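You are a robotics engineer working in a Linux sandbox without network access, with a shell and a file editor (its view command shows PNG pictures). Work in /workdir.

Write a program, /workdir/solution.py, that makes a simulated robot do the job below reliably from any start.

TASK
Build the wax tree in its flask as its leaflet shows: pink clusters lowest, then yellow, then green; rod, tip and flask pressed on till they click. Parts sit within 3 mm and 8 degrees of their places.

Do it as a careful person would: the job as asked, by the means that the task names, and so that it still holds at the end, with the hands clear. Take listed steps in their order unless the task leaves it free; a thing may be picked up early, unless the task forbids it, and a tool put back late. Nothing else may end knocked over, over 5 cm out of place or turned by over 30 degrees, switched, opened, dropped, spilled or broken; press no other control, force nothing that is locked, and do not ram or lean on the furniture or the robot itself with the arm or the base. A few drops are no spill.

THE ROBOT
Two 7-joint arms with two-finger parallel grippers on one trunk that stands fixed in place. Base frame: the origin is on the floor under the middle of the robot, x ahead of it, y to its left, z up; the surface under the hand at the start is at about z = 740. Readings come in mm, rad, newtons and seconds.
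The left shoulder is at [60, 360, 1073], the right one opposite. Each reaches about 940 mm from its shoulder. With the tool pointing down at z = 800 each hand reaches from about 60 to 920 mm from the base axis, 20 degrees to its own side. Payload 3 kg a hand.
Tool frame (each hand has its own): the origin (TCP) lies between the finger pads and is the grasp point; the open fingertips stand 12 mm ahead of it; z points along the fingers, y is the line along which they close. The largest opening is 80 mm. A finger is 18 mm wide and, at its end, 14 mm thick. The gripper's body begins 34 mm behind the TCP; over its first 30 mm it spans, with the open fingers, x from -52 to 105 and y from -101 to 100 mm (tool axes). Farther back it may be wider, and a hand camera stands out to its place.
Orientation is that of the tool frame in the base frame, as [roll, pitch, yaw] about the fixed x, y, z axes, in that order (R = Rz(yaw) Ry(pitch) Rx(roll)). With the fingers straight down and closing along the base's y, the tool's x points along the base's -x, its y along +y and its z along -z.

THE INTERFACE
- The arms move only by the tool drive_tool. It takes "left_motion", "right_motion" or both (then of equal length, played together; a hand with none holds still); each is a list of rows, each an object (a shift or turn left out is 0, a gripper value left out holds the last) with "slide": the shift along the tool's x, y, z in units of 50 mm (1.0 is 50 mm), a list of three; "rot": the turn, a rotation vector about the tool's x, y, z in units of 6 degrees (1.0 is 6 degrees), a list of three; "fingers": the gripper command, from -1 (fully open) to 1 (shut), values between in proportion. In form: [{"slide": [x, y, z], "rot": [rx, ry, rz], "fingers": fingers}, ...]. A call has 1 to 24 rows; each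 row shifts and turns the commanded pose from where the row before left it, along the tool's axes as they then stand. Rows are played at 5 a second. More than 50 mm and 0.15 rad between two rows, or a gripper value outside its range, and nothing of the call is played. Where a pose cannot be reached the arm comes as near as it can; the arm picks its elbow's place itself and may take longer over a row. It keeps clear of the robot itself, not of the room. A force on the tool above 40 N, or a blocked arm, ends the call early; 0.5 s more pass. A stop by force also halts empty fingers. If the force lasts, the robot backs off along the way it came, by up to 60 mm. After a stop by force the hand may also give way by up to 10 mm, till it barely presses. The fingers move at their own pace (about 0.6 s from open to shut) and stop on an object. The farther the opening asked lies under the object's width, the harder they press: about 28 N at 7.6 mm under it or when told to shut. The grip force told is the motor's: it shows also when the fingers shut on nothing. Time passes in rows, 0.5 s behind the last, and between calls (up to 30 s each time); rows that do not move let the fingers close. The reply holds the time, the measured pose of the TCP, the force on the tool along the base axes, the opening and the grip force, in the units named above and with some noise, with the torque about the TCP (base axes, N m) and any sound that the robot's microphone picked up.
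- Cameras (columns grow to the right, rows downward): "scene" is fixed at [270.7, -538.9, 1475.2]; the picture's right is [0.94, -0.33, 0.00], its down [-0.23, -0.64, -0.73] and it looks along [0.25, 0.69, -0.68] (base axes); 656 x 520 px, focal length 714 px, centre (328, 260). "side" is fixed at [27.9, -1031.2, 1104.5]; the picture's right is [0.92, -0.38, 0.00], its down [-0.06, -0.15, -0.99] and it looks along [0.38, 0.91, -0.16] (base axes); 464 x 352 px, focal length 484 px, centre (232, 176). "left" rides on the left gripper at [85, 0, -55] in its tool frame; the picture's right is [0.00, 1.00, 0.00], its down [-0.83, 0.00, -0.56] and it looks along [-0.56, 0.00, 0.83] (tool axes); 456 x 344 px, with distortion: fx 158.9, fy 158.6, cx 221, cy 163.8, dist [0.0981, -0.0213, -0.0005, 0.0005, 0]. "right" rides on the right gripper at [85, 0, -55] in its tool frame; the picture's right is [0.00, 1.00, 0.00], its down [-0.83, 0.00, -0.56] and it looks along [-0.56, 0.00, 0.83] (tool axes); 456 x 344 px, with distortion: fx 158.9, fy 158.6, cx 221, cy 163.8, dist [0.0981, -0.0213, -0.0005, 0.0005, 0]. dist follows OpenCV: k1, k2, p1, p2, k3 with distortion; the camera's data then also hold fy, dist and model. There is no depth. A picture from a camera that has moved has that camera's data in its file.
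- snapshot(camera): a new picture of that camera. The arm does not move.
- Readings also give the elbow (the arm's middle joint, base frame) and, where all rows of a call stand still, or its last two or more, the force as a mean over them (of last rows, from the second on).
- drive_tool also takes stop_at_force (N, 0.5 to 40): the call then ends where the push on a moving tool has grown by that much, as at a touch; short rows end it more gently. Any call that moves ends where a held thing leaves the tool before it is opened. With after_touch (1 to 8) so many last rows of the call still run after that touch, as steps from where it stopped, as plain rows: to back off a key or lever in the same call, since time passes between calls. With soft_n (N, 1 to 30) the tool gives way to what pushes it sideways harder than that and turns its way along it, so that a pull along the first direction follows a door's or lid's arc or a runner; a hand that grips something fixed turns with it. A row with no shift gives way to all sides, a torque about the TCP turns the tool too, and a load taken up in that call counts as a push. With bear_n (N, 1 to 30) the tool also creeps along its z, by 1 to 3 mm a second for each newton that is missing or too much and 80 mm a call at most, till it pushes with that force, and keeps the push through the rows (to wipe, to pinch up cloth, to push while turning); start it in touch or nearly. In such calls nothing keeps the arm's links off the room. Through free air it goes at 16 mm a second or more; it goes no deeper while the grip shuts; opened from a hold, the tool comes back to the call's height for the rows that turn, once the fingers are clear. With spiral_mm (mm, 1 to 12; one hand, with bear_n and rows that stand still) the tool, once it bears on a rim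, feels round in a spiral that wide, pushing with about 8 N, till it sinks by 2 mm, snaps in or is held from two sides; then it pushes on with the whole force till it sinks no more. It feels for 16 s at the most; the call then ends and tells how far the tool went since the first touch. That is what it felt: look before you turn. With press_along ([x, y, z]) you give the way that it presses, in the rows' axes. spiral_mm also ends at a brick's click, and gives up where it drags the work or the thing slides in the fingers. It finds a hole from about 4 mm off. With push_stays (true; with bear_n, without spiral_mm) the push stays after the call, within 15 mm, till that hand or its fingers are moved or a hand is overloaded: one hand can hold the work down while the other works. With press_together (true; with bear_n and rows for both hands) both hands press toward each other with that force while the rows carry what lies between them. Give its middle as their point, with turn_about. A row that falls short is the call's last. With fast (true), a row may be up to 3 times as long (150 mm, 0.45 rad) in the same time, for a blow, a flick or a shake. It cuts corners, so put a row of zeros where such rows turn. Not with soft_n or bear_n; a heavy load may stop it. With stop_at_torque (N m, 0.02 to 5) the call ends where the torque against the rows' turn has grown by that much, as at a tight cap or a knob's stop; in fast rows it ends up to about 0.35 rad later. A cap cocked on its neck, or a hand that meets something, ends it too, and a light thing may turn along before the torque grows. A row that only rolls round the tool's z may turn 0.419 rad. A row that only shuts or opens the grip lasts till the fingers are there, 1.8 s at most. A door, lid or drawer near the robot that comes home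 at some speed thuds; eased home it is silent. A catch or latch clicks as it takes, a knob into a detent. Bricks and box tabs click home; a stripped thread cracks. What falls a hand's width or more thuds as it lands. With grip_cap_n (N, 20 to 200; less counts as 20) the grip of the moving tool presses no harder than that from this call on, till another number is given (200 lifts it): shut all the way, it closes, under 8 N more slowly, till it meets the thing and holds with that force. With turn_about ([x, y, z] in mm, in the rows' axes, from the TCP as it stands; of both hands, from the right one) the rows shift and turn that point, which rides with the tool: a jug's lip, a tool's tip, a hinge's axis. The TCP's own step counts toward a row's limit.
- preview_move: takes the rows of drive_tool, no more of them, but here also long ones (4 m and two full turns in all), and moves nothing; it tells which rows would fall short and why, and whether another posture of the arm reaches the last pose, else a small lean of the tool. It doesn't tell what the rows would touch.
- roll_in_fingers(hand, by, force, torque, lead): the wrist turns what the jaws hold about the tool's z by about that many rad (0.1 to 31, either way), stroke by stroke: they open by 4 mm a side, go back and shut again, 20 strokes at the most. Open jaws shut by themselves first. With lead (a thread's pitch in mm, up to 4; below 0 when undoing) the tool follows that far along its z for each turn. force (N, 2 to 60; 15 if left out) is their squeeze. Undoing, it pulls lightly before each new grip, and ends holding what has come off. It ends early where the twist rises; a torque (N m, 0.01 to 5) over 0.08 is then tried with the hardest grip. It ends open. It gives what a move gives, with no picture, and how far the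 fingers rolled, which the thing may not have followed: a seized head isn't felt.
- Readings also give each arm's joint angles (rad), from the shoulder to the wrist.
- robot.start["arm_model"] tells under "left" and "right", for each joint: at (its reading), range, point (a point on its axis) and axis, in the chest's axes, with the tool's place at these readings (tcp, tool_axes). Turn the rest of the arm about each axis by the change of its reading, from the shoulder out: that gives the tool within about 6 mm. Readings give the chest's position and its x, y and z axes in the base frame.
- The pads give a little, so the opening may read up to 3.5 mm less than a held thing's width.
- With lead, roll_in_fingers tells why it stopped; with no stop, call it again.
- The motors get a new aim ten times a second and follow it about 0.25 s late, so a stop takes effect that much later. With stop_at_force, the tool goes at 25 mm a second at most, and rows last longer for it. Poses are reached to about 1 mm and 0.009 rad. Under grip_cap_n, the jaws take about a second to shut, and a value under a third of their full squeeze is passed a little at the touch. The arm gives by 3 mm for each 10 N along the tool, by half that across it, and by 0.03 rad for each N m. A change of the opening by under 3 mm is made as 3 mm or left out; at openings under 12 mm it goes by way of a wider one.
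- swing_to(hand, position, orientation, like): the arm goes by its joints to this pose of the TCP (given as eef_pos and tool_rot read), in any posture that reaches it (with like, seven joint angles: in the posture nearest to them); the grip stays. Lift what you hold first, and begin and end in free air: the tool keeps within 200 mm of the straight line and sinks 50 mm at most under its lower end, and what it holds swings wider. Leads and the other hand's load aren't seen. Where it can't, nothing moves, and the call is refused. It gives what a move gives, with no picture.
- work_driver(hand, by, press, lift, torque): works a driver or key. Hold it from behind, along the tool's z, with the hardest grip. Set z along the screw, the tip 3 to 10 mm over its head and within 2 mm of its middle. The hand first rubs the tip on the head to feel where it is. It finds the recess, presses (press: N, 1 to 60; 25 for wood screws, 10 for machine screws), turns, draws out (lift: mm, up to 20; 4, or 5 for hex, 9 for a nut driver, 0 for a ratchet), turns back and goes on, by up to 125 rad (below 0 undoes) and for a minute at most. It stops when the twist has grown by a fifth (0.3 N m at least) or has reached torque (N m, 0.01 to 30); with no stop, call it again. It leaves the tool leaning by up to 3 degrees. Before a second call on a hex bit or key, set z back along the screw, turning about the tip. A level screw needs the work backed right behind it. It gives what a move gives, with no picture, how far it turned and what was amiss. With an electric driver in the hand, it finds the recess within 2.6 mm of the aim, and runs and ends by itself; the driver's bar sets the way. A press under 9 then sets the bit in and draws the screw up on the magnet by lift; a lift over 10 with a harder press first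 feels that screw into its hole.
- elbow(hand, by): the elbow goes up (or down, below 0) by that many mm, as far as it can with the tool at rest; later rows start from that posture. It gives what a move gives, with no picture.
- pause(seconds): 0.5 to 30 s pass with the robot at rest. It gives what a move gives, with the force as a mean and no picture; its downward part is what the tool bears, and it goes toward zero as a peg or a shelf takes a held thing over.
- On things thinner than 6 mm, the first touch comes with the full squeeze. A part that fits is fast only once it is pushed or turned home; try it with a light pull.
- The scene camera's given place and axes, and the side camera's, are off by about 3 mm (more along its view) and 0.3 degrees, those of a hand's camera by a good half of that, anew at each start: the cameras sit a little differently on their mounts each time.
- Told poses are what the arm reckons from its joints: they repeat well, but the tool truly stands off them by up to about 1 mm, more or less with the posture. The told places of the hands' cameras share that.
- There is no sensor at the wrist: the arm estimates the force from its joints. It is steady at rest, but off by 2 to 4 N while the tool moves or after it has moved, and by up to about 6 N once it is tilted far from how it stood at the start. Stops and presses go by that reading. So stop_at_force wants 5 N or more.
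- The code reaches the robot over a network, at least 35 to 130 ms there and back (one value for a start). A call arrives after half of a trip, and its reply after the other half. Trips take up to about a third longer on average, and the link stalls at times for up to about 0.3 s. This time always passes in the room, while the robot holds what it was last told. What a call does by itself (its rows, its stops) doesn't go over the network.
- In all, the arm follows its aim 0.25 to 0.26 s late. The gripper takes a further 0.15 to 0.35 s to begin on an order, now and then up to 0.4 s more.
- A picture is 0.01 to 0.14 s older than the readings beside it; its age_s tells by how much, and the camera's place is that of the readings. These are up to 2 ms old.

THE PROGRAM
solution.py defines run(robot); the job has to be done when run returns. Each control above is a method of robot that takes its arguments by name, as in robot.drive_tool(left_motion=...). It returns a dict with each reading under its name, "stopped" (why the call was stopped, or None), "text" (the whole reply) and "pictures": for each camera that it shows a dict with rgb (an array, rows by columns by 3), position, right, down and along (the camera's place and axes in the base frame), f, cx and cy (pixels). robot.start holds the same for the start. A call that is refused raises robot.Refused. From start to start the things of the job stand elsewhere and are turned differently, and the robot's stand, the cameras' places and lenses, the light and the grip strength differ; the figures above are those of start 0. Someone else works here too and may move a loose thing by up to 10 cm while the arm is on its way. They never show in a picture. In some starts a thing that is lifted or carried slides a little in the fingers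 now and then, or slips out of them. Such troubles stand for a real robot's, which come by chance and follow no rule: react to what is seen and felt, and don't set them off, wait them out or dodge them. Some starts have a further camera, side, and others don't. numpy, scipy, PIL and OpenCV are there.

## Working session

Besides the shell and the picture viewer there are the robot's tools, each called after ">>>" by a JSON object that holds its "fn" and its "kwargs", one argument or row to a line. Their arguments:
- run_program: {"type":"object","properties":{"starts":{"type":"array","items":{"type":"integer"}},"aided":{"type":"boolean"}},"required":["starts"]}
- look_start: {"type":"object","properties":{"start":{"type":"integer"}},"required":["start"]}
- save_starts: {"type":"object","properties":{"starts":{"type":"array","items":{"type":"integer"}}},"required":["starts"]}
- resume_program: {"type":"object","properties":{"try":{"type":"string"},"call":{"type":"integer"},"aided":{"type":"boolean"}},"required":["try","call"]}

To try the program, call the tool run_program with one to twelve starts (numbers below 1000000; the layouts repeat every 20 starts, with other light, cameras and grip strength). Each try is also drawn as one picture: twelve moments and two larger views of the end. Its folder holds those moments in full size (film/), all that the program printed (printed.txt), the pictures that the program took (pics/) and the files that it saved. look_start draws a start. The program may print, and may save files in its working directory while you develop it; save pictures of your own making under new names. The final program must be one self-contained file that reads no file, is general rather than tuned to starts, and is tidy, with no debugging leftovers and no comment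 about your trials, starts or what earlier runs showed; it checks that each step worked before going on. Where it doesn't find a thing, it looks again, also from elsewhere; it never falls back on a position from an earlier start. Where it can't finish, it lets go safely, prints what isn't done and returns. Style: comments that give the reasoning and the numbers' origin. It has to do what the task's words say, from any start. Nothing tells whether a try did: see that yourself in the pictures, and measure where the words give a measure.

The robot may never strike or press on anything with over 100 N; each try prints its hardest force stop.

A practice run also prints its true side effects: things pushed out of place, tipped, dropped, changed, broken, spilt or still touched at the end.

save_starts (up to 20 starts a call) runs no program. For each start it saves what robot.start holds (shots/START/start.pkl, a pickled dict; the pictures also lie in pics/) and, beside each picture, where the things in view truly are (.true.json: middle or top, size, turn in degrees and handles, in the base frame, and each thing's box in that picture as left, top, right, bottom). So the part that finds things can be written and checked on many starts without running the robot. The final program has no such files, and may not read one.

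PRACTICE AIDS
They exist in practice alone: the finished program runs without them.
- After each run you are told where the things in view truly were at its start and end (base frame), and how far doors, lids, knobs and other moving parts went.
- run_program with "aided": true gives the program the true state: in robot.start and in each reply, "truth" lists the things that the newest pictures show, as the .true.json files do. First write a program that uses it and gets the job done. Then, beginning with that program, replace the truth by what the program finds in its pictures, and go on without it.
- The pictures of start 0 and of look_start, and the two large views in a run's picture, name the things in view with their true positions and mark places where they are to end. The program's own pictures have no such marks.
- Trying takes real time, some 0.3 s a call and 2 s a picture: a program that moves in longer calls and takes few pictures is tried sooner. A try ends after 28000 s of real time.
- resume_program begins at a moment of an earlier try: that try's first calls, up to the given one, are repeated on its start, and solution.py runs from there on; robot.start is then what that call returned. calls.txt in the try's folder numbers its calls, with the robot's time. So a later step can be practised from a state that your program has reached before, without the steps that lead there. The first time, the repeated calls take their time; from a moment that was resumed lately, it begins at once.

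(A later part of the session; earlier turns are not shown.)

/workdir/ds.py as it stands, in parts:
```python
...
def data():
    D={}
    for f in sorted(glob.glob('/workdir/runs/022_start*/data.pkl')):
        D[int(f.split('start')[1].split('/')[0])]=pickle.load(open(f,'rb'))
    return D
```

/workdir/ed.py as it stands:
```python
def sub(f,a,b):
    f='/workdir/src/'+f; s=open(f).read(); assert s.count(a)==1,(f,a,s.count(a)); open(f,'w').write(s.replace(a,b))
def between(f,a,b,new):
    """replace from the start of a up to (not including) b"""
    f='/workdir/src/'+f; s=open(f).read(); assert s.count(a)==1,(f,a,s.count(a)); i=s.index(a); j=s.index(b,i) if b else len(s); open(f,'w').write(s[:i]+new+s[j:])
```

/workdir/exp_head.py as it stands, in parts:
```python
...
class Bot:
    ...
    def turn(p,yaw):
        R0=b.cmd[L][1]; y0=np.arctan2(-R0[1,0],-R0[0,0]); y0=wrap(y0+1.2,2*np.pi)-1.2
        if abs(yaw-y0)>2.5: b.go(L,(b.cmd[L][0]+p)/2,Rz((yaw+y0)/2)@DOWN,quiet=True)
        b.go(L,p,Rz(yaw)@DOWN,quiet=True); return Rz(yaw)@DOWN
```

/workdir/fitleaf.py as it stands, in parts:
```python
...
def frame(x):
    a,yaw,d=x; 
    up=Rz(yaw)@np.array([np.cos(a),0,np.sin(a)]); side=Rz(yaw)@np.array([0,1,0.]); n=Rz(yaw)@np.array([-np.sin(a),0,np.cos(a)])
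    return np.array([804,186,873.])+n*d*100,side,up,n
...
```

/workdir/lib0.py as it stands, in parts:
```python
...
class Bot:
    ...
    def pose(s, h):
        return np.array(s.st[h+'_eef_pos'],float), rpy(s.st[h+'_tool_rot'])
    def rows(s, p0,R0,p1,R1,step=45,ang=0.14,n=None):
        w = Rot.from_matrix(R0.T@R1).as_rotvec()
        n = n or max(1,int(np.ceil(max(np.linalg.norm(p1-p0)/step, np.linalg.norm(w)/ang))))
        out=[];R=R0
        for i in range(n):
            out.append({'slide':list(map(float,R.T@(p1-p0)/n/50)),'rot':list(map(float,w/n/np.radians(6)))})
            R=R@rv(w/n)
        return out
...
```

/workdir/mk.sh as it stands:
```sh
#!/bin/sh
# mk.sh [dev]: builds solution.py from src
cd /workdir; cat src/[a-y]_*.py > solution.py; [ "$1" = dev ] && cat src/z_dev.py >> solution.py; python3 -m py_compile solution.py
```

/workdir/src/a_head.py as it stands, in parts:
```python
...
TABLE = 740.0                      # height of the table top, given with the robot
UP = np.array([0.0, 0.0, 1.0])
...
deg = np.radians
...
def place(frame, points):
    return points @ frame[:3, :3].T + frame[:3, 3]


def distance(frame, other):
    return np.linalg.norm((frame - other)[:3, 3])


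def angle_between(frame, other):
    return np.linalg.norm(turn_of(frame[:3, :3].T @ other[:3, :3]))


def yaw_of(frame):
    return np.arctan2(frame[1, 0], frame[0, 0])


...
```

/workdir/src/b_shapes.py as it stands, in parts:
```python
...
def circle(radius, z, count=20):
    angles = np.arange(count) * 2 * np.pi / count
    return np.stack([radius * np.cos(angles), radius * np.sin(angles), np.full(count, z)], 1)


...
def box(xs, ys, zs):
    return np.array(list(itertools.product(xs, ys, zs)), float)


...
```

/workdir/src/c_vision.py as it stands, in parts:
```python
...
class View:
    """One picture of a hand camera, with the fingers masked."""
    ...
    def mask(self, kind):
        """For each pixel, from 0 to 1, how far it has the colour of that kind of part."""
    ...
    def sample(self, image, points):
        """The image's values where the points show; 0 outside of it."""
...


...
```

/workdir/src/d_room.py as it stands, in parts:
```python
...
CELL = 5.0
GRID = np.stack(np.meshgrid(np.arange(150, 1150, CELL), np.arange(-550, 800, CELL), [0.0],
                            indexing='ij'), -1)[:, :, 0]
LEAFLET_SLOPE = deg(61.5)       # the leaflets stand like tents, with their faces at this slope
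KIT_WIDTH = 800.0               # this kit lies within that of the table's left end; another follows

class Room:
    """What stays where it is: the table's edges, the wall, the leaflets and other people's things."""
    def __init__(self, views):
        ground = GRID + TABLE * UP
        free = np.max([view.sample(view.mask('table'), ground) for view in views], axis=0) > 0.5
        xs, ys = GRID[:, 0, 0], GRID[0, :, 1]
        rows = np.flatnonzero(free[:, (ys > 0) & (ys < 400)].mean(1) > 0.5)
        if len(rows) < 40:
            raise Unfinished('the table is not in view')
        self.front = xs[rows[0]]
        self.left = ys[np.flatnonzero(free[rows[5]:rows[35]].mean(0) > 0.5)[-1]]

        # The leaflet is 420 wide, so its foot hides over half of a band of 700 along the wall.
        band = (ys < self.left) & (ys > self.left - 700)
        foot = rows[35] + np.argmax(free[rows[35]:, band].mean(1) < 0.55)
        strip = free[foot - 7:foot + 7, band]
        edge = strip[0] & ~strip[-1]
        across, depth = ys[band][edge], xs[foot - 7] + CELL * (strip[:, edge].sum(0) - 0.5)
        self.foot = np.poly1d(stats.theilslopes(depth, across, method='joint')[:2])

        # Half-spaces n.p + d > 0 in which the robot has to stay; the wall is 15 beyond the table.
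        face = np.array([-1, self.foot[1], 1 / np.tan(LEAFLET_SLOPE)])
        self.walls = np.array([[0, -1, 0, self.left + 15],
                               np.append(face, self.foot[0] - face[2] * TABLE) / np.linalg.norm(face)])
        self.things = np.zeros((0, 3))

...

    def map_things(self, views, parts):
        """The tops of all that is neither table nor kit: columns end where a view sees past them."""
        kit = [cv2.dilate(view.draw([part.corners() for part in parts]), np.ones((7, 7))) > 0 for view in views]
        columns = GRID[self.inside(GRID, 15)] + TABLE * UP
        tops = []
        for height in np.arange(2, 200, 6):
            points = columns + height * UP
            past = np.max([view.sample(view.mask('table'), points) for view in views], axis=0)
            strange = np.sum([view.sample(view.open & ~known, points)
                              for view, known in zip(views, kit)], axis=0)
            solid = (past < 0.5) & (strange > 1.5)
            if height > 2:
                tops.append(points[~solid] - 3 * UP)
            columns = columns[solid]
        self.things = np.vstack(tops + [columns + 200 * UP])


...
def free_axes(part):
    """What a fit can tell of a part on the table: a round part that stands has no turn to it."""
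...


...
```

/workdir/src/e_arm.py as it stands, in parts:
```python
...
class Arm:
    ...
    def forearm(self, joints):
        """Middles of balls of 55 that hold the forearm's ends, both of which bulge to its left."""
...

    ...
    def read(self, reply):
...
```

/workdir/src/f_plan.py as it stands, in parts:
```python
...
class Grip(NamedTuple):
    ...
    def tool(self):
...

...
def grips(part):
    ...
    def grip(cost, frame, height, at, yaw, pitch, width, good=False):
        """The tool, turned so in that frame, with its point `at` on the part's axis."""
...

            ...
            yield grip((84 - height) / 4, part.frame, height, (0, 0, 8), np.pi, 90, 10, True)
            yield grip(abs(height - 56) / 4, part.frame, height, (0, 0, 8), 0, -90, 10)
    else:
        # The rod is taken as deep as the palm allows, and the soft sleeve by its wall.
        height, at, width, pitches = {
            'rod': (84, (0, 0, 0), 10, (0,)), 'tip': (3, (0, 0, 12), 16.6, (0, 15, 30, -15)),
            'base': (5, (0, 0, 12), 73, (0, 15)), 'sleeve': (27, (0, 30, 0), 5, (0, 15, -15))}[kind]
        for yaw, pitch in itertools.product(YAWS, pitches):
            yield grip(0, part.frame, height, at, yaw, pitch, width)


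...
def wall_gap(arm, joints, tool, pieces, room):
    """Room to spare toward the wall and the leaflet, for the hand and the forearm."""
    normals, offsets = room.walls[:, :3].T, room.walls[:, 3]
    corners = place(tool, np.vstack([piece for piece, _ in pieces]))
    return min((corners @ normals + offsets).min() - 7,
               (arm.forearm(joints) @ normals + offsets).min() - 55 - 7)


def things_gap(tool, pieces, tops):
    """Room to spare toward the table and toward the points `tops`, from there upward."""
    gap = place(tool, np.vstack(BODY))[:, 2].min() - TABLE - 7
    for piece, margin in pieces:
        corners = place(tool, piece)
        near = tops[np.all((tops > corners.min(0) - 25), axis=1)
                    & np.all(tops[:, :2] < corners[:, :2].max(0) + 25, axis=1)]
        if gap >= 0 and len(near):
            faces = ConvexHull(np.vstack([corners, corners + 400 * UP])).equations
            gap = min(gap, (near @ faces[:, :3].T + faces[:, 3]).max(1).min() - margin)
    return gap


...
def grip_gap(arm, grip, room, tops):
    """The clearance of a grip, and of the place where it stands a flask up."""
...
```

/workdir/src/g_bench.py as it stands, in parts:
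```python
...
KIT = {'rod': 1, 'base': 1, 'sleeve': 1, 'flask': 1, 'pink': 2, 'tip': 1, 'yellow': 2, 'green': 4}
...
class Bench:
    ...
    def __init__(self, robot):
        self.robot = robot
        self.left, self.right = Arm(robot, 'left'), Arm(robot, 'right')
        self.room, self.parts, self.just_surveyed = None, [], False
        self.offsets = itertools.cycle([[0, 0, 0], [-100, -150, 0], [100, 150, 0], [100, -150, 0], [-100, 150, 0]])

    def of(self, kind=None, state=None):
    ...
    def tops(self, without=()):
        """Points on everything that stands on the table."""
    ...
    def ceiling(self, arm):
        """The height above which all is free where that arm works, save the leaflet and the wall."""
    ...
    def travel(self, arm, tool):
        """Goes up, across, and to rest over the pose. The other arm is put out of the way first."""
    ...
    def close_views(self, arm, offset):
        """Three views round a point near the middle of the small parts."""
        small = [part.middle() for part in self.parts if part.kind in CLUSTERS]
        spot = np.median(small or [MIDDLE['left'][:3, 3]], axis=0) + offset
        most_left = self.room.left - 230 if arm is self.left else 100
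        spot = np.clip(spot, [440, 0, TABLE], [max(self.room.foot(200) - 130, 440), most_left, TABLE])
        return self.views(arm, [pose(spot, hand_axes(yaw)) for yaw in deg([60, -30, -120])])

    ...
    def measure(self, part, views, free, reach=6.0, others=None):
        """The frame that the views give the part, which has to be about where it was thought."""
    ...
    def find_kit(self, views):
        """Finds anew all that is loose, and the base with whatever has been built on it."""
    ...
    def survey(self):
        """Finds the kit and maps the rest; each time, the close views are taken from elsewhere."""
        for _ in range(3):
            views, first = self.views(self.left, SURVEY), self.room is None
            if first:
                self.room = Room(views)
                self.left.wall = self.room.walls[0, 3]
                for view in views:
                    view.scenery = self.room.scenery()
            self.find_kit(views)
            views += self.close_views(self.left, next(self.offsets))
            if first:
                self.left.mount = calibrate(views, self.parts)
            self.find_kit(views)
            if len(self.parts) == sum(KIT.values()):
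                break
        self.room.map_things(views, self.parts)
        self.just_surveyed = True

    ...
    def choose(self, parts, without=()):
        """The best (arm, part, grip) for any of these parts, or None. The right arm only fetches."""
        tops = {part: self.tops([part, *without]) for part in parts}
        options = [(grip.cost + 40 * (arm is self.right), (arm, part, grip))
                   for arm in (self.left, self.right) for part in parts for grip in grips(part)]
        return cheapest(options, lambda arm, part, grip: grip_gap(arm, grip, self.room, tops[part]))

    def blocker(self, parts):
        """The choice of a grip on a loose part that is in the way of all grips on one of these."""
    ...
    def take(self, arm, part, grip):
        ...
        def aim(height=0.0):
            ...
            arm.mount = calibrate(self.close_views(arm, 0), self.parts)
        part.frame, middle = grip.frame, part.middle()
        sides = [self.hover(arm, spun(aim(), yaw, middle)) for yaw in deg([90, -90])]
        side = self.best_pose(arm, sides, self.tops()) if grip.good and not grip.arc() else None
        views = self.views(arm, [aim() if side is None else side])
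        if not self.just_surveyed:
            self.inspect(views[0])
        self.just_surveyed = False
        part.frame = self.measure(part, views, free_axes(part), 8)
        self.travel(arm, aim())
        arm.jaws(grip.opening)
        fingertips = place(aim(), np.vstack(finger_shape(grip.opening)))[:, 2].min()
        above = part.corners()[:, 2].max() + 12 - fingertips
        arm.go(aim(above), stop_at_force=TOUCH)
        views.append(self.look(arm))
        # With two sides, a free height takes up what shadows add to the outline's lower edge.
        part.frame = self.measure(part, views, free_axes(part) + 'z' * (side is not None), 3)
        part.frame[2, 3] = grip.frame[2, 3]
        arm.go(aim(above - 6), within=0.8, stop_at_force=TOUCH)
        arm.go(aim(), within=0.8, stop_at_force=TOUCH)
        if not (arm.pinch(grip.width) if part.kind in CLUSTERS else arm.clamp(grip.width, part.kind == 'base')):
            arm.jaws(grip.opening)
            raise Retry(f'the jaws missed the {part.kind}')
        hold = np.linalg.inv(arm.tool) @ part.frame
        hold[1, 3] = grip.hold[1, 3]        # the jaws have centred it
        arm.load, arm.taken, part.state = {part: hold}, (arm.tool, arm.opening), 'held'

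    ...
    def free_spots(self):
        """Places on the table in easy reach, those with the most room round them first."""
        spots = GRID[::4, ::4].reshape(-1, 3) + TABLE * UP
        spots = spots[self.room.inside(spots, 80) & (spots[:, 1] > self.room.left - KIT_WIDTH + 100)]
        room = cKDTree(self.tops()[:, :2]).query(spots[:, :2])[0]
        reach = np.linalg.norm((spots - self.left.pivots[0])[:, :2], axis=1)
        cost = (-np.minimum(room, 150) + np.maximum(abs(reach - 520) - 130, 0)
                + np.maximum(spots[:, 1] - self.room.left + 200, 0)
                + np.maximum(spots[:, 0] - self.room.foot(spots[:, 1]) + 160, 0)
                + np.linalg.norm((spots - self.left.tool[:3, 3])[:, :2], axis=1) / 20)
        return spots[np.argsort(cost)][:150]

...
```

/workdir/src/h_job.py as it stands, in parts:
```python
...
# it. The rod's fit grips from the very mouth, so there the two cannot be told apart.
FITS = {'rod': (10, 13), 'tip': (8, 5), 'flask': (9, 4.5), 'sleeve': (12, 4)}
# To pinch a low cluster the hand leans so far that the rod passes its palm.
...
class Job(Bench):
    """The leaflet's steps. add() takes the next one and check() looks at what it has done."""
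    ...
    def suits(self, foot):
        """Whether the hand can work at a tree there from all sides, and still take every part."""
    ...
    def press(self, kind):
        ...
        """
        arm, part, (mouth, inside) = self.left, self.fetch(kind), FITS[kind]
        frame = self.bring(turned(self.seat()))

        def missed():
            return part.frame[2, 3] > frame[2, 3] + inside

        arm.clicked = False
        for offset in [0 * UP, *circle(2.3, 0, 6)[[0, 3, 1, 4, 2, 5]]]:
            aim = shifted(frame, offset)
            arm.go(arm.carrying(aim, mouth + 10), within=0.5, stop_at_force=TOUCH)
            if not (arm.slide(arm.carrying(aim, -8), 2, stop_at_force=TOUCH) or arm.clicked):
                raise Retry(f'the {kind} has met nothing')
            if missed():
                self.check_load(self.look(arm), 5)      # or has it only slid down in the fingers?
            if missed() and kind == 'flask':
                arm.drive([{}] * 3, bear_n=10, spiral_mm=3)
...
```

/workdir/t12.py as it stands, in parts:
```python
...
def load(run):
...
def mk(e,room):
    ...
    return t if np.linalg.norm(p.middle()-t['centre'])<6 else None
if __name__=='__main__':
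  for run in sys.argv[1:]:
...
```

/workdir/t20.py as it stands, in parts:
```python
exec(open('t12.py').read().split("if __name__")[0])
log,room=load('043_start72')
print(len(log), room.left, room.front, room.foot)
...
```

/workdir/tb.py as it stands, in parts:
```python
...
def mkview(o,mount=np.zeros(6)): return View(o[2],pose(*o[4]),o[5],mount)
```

View /workdir/free1.png

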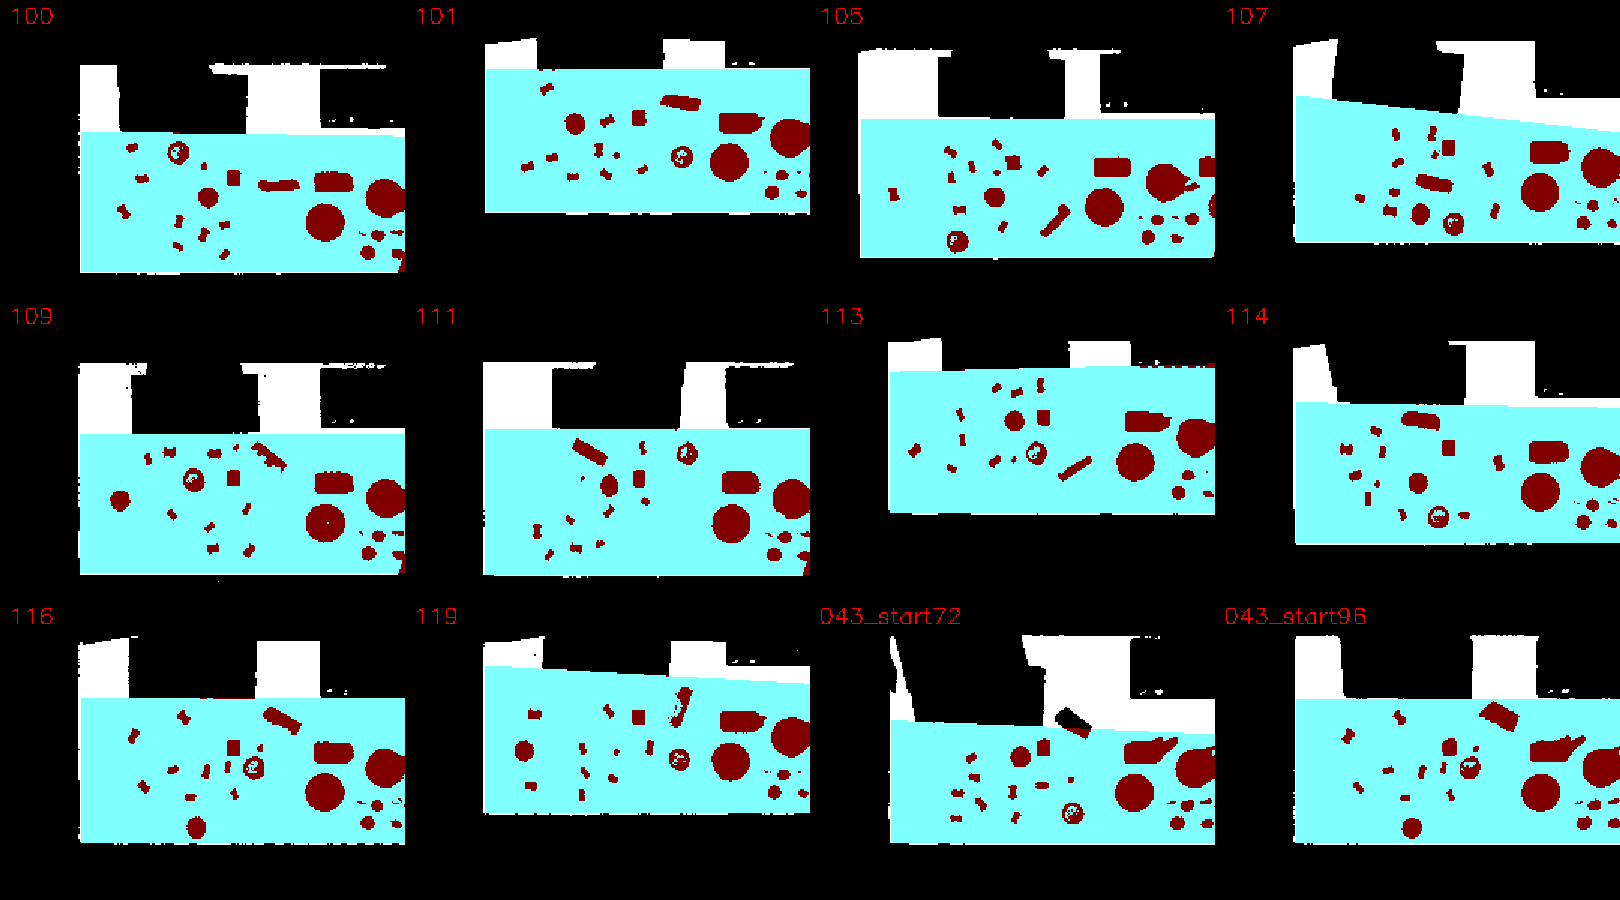

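```bash
cd /workdir && cp -r src src_043 && python3 - <<'E'
from ed import *
sub('d_room.py',"""LEAFLET_SLOPE = deg(61.5)       # the leaflets stand like tents, with their faces at this slope
""","""LEAFLET_LEAN = 0.543            # the leaflets stand like tents, 265 high, their faces leaning 144 back
LEAFLET_WIDTH = 420.0
""")
between('d_room.py',"        # The leaflet is 420 wide","    def map_things","""        # The other kit's leaflet begins where the table is hidden for a depth of 100.
        ahead = ndimage.maximum_filter1d(free[:, ys < self.left - KIT_WIDTH].mean(1), 21, origin=-10)
        self.back = xs[rows[35] + np.argmax(ahead[rows[35]:] < 0.3)] - CELL

        # This kit's leaflet may stand nearer and askew. It hides over half of a band of 700.
        band = (ys < self.left) & (ys > self.left - 700)
        foot = rows[35] + np.argmax(free[rows[35]:, band].mean(1) < 0.55)
        strip = free[foot - 7:foot + 7, band]
        edge = strip[0] & ~strip[-1]
        across, depth = ys[band][edge], xs[foot - 7] + CELL * (strip[:, edge].sum(0) - 0.5)
        skew, start = stats.theilslopes(depth, across, method='joint')[:2]
        hidden = 1.0 * (~free[foot + 8] & (ys < self.left))
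        middle = ys[ndimage.uniform_filter1d(hidden, int(LEAFLET_WIDTH / CELL))[band].argmax() + band.argmax()]
        self.leaflet = pose([start + skew * middle, middle, TABLE], turn(-skew * UP))
        self.things = np.zeros((0, 3))

    def gap(self, points):
        \"\"\"How far the hull of these points stays from the wall and the leaflets.\"\"\"
        face = np.array([-1, 0, LEAFLET_LEAN]) / np.hypot(1, LEAFLET_LEAN)
        local = place(np.linalg.inv(self.leaflet), points)
        # It is enough that one of the planes through the leaflet's slanting edges lies between.
        leaflet = max((np.cos(a) * local @ face + np.sin(a) * local[:, 1]).min()
                      - abs(np.sin(a)) * (LEAFLET_WIDTH / 2 + 10) for a in deg(np.arange(-90, 91, 30)))
        return min(leaflet, ((points - [self.back, 0, TABLE]) @ face).min(), self.wall - points[:, 1].max())

    def inside(self, points, margin=0.0):
        \"\"\"Whether the points are over the open table, by that margin.\"\"\"
        x, y, local = points[..., 0], points[..., 1], place(np.linalg.inv(self.leaflet), points)
        beside = np.maximum(-local[..., 0], abs(local[..., 1]) - LEAFLET_WIDTH / 2)
        return np.min([x - self.front, self.back - x, self.left - y, beside], axis=0) > margin

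    def scenery(self):
        \"\"\"For each kind of part, tiles that cover what else has its colour:
        the wall and the leaflets are grey, and the floor is green.\"\"\"
        ys = np.arange(-900, self.left + 300, 50)
        back = [box((self.back - 4, self.back + 200), (y - 25, y + 25), (TABLE,)) for y in ys]
        left = [box((x - 25, x + 25), (self.left, self.left + 150), (TABLE,))
                for x in np.arange(self.front, 1100, 50)]
        front = [box((x - 100, x), (y - 25, y + 25), (TABLE,)) for y in ys
                 for x in self.front + 3 - np.arange(0, 400, 100)]
        face = self.leaflet @ pose([-4, 0, 0], turn([0, np.arctan(LEAFLET_LEAN), 0]))
        leaflet = [place(face, box((0,), (y, y + 55), (z, z + 75)))
                   for y in np.arange(-220, 220, 55) for z in np.arange(0, 300, 75)]
        return {'base': back + left + leaflet, 'flask': back + left + leaflet, 'green': front}

""")
sub('d_room.py',"""        self.left = ys[np.flatnonzero(free[rows[5]:rows[35]].mean(0) > 0.5)[-1]]
""","""        self.left = ys[np.flatnonzero(free[rows[5]:rows[35]].mean(0) > 0.5)[-1]]
        self.wall = self.left + 15      # the table stands that far off the wall
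""")
between('f_plan.py',"    normals, offsets = room.walls","\n\ndef things_gap","""    corners = place(tool, np.vstack([piece for piece, _ in pieces]))
    return min(room.gap(corners), room.gap(arm.forearm(joints)) - 55) - 7
""")
sub('g_bench.py',"self.room.walls[0, 3]","self.room.wall")
sub('g_bench.py',"max(self.room.foot(200) - 130, 440)","max(self.room.leaflet[0, 3] - 130, 440)")
sub('g_bench.py',"""                + np.maximum(spots[:, 0] - self.room.foot(spots[:, 1]) + 160, 0)
""","""                + np.maximum(spots[:, 0] - self.room.leaflet[0, 3] + 160, 0)
""")
sub('f_plan.py',"""            yield grip(0, part.frame, height, at, yaw, pitch, width)""","""            yield grip(0, part.frame, height + abs(pitch) / 8, at, yaw, pitch, width)""")
sub('h_job.py',"'tip': (8, 5)","'tip': (8, 6.5)")
sub('h_job.py',"circle(2.3, 0, 6)","circle(2.0, 0, 6)")
E
grep -n "foot(\|walls\|LEAFLET" src/*.py
cat > t21.py <<'E'
exec(open('t12.py').read().split("if __name__")[0])
D=data()
ims=[]; RM={}
def fm(views,tag):
    ground=GRID+TABLE*UP
    free=np.max([v.sample(v.mask('table'),ground) for v in views],0)>.5
    room=Room(views); print(tag,room.front,room.back-room.front,room.left,room.leaflet[:2,3],np.degrees(yaw_of(room.leaflet)).round(1))
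    im=np.dstack([free*255]*3).astype(np.uint8); im[room.inside(GRID),2]=128
    im=np.ascontiguousarray(im[::-1,::-1]); cv2.putText(im,str(tag),(5,15),0,.5,(0,0,255)); ims.append(im)
for n in sorted(D):
    fm([mkview(o) for o in D[n] if o[1]=='left'][:6],n)
for r in ('043_start72','043_start96'):
    log,room=load(r); fm([View(*e[2:6]) for e in log[:6]],r)
im=np.vstack([np.hstack(ims[i:i+4]) for i in range(0,12,4)])
cv2.imwrite('free2.png',cv2.resize(im,None,fx=1.2,fy=1.2,interpolation=0))
E
python3 t21.py
```

```text
src/c_vision.py:8:# yellow (0.45, -1.3), green (-0.55, -0.7), and GREY for steel, black rubber and the walls.
src/d_room.py:7:LEAFLET_LEAN = 0.543            # the leaflets stand like tents, 265 high, their faces leaning 144 back
src/d_room.py:8:LEAFLET_WIDTH = 420.0
src/d_room.py:38:        middle = ys[ndimage.uniform_filter1d(hidden, int(LEAFLET_WIDTH / CELL))[band].argmax() + band.argmax()]
src/d_room.py:44:        face = np.array([-1, 0, LEAFLET_LEAN]) / np.hypot(1, LEAFLET_LEAN)
src/d_room.py:48:                      - abs(np.sin(a)) * (LEAFLET_WIDTH / 2 + 10) for a in deg(np.arange(-90, 91, 30)))
src/d_room.py:54:        beside = np.maximum(-local[..., 0], abs(local[..., 1]) - LEAFLET_WIDTH / 2)
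src/d_room.py:66:        face = self.leaflet @ pose([-4, 0, 0], turn([0, np.arctan(LEAFLET_LEAN), 0]))
100 240.0 480.0 530.0 [704.89 190.  ] -0.8
101 440.0 480.0 530.0 [917.5 145. ] 0.0
105 290.0 480.0 630.0 [752.5 160. ] 0.0
107 340.0 480.0 530.0 [791.5 190. ] -6.5
109 235.0 485.0 535.0 [702.5 145. ] 0.0
111 230.0 490.0 535.0 [717.5  95. ] 0.0
113 435.0 490.0 535.0 [918.6 145. ] 1.4
114 335.0 485.0 530.0 [800.87 175.  ] -1.0
116 335.0 485.0 530.0 [822.5 155. ] 0.0
119 435.0 490.0 535.0 [907.01 125.  ] -3.2
043_start72 335.0 480.0 530.0 [734.46 230.  ] -2.5
043_start96 335.0 485.0 530.0 [817.5 155. ] 0.0
```

View /workdir/free2.png

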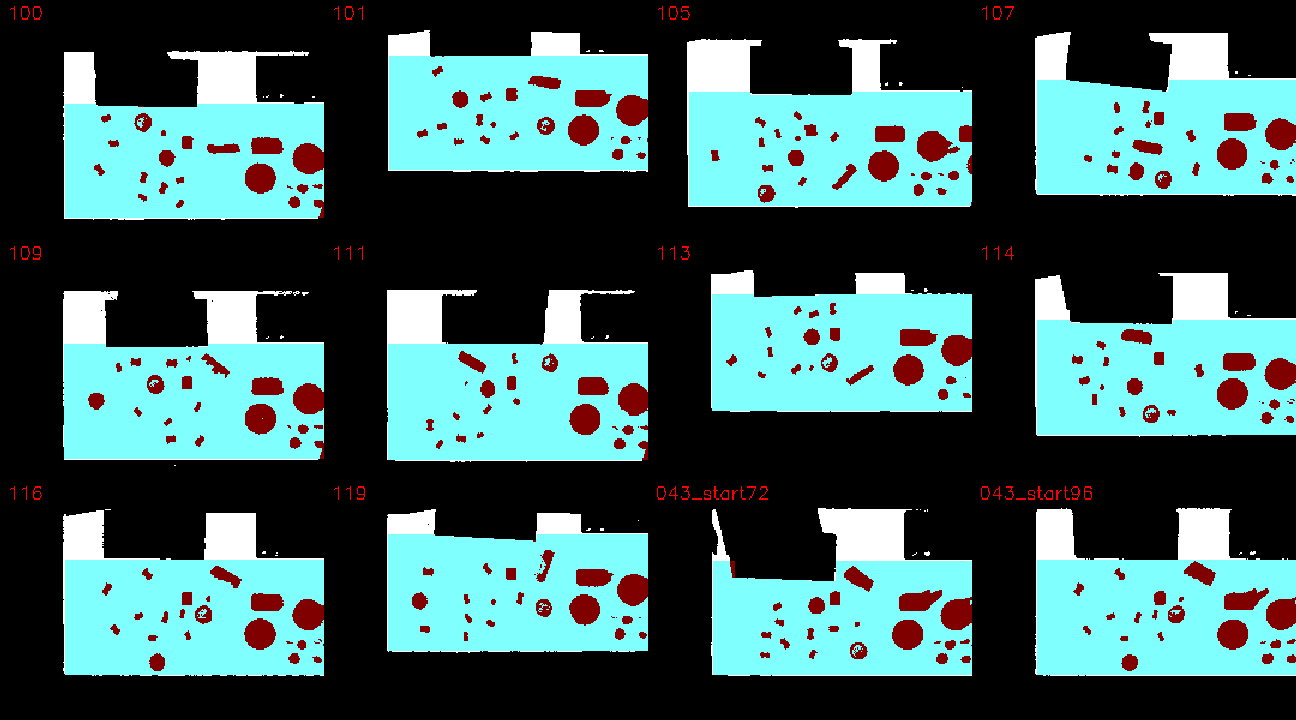

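```bash
cd /workdir && python3 - <<'E'
from ed import *
sub('d_room.py',"columns = GRID[self.inside(GRID, 15)]","columns = GRID[self.inside(GRID, 30)]")
sub('g_bench.py',"""        self.room, self.parts, self.just_surveyed = None, [], False
""","""        self.room, self.parts, self.just_surveyed = None, [], False
        self.failed = []        # the tool's poses in grips that were reached for and came to nothing
""")
sub('g_bench.py',"""        options = [(grip.cost + 40 * (arm is self.right), (arm, part, grip))
                   for arm""","""
        def failures(tool):
            return sum(distance(tool, other) < 30 and angle_between(tool, other) < deg(25)
                       for other in self.failed)

        options = [(grip.cost + 40 * (arm is self.right) + 20 * failures(grip.tool()), (arm, part, grip))
                   for arm""")
sub('g_bench.py',"""        part.frame = self.measure(part, views, free_axes(part), 8)
        self.travel(arm, aim())
""","""        part.frame = self.measure(part, views, free_axes(part), 8)
        self.failed.append(aim())       # till it has worked
        self.travel(arm, aim())
""")
sub('g_bench.py',"""        hold = np.linalg.inv(arm.tool) @ part.frame
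        hold[1, 3]""","""        self.failed.pop()
        hold = np.linalg.inv(arm.tool) @ part.frame
        hold[1, 3]""")
E
cat > t20.py <<'E'
exec(open('t12.py').read().split("if __name__")[0])
log,_=load('043_start72')
room=Room([View(*e[2:6]) for e in log[:6]])
views=[mk(e,room)[0] for e in log[9:18]]
class R: pass
r=R(); r.start=pickle.load(open('shots/12/start.pkl','rb'))
J=Job(r); J.room=room; J.left.wall=room.wall
J.find_kit(views); print(len(J.parts), J.of('flask')[0].middle()); room.map_things(views,J.parts); print(J.ceiling(J.left),J.ceiling(J.right))
base=J.of('base')[0]; print('suits',J.suits(base.frame[:3,3]))
t0=time.time()
for k in KIT:
    c=J.choose(J.of(k)); print(k,c and (c[0].side,c[2].cost,c[2].good,c[2].tool()[:3,2],grip_gap(c[0],c[2],room,J.tops([c[1]]))), c or J.blocker(J.of(k))[1].kind if not c else '', round(time.time()-t0))
E
python3 t20.py
```

```text
13 [723.55 -69.83 770.  ]
887.0 887.0
suits False
rod ('left', 0.0, True, array([ 0.,  0., -1.]), np.float64(74.91568616325735))  0
base ('left', 0.0, True, array([ 0.,  0., -1.]), np.float64(14.262710986743855))  0
sleeve ('left', 0.0, True, array([ 0.,  0., -1.]), np.float64(12.696452044607781))  0
flask ('left', 40.2, False, array([ 0.14,  0.2 , -0.97]), np.float64(13.561890074982387))  0
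pink ('left', 0.0, True, array([ 0.,  0., -1.]), np.float64(13.85985155306696))  0
tip ('left', 0.0, True, array([ 0.,  0., -1.]), np.float64(42.0))  0
yellow ('left', 0.0, True, array([ 0.,  0., -1.]), np.float64(13.307647879696276))  0
green ('left', 0.0, True, array([ 0.,  0., -1.]), np.float64(26.208566914808898))  0
```

```bash
cd /workdir && ./mk.sh dev
```

```text
(no output)
```

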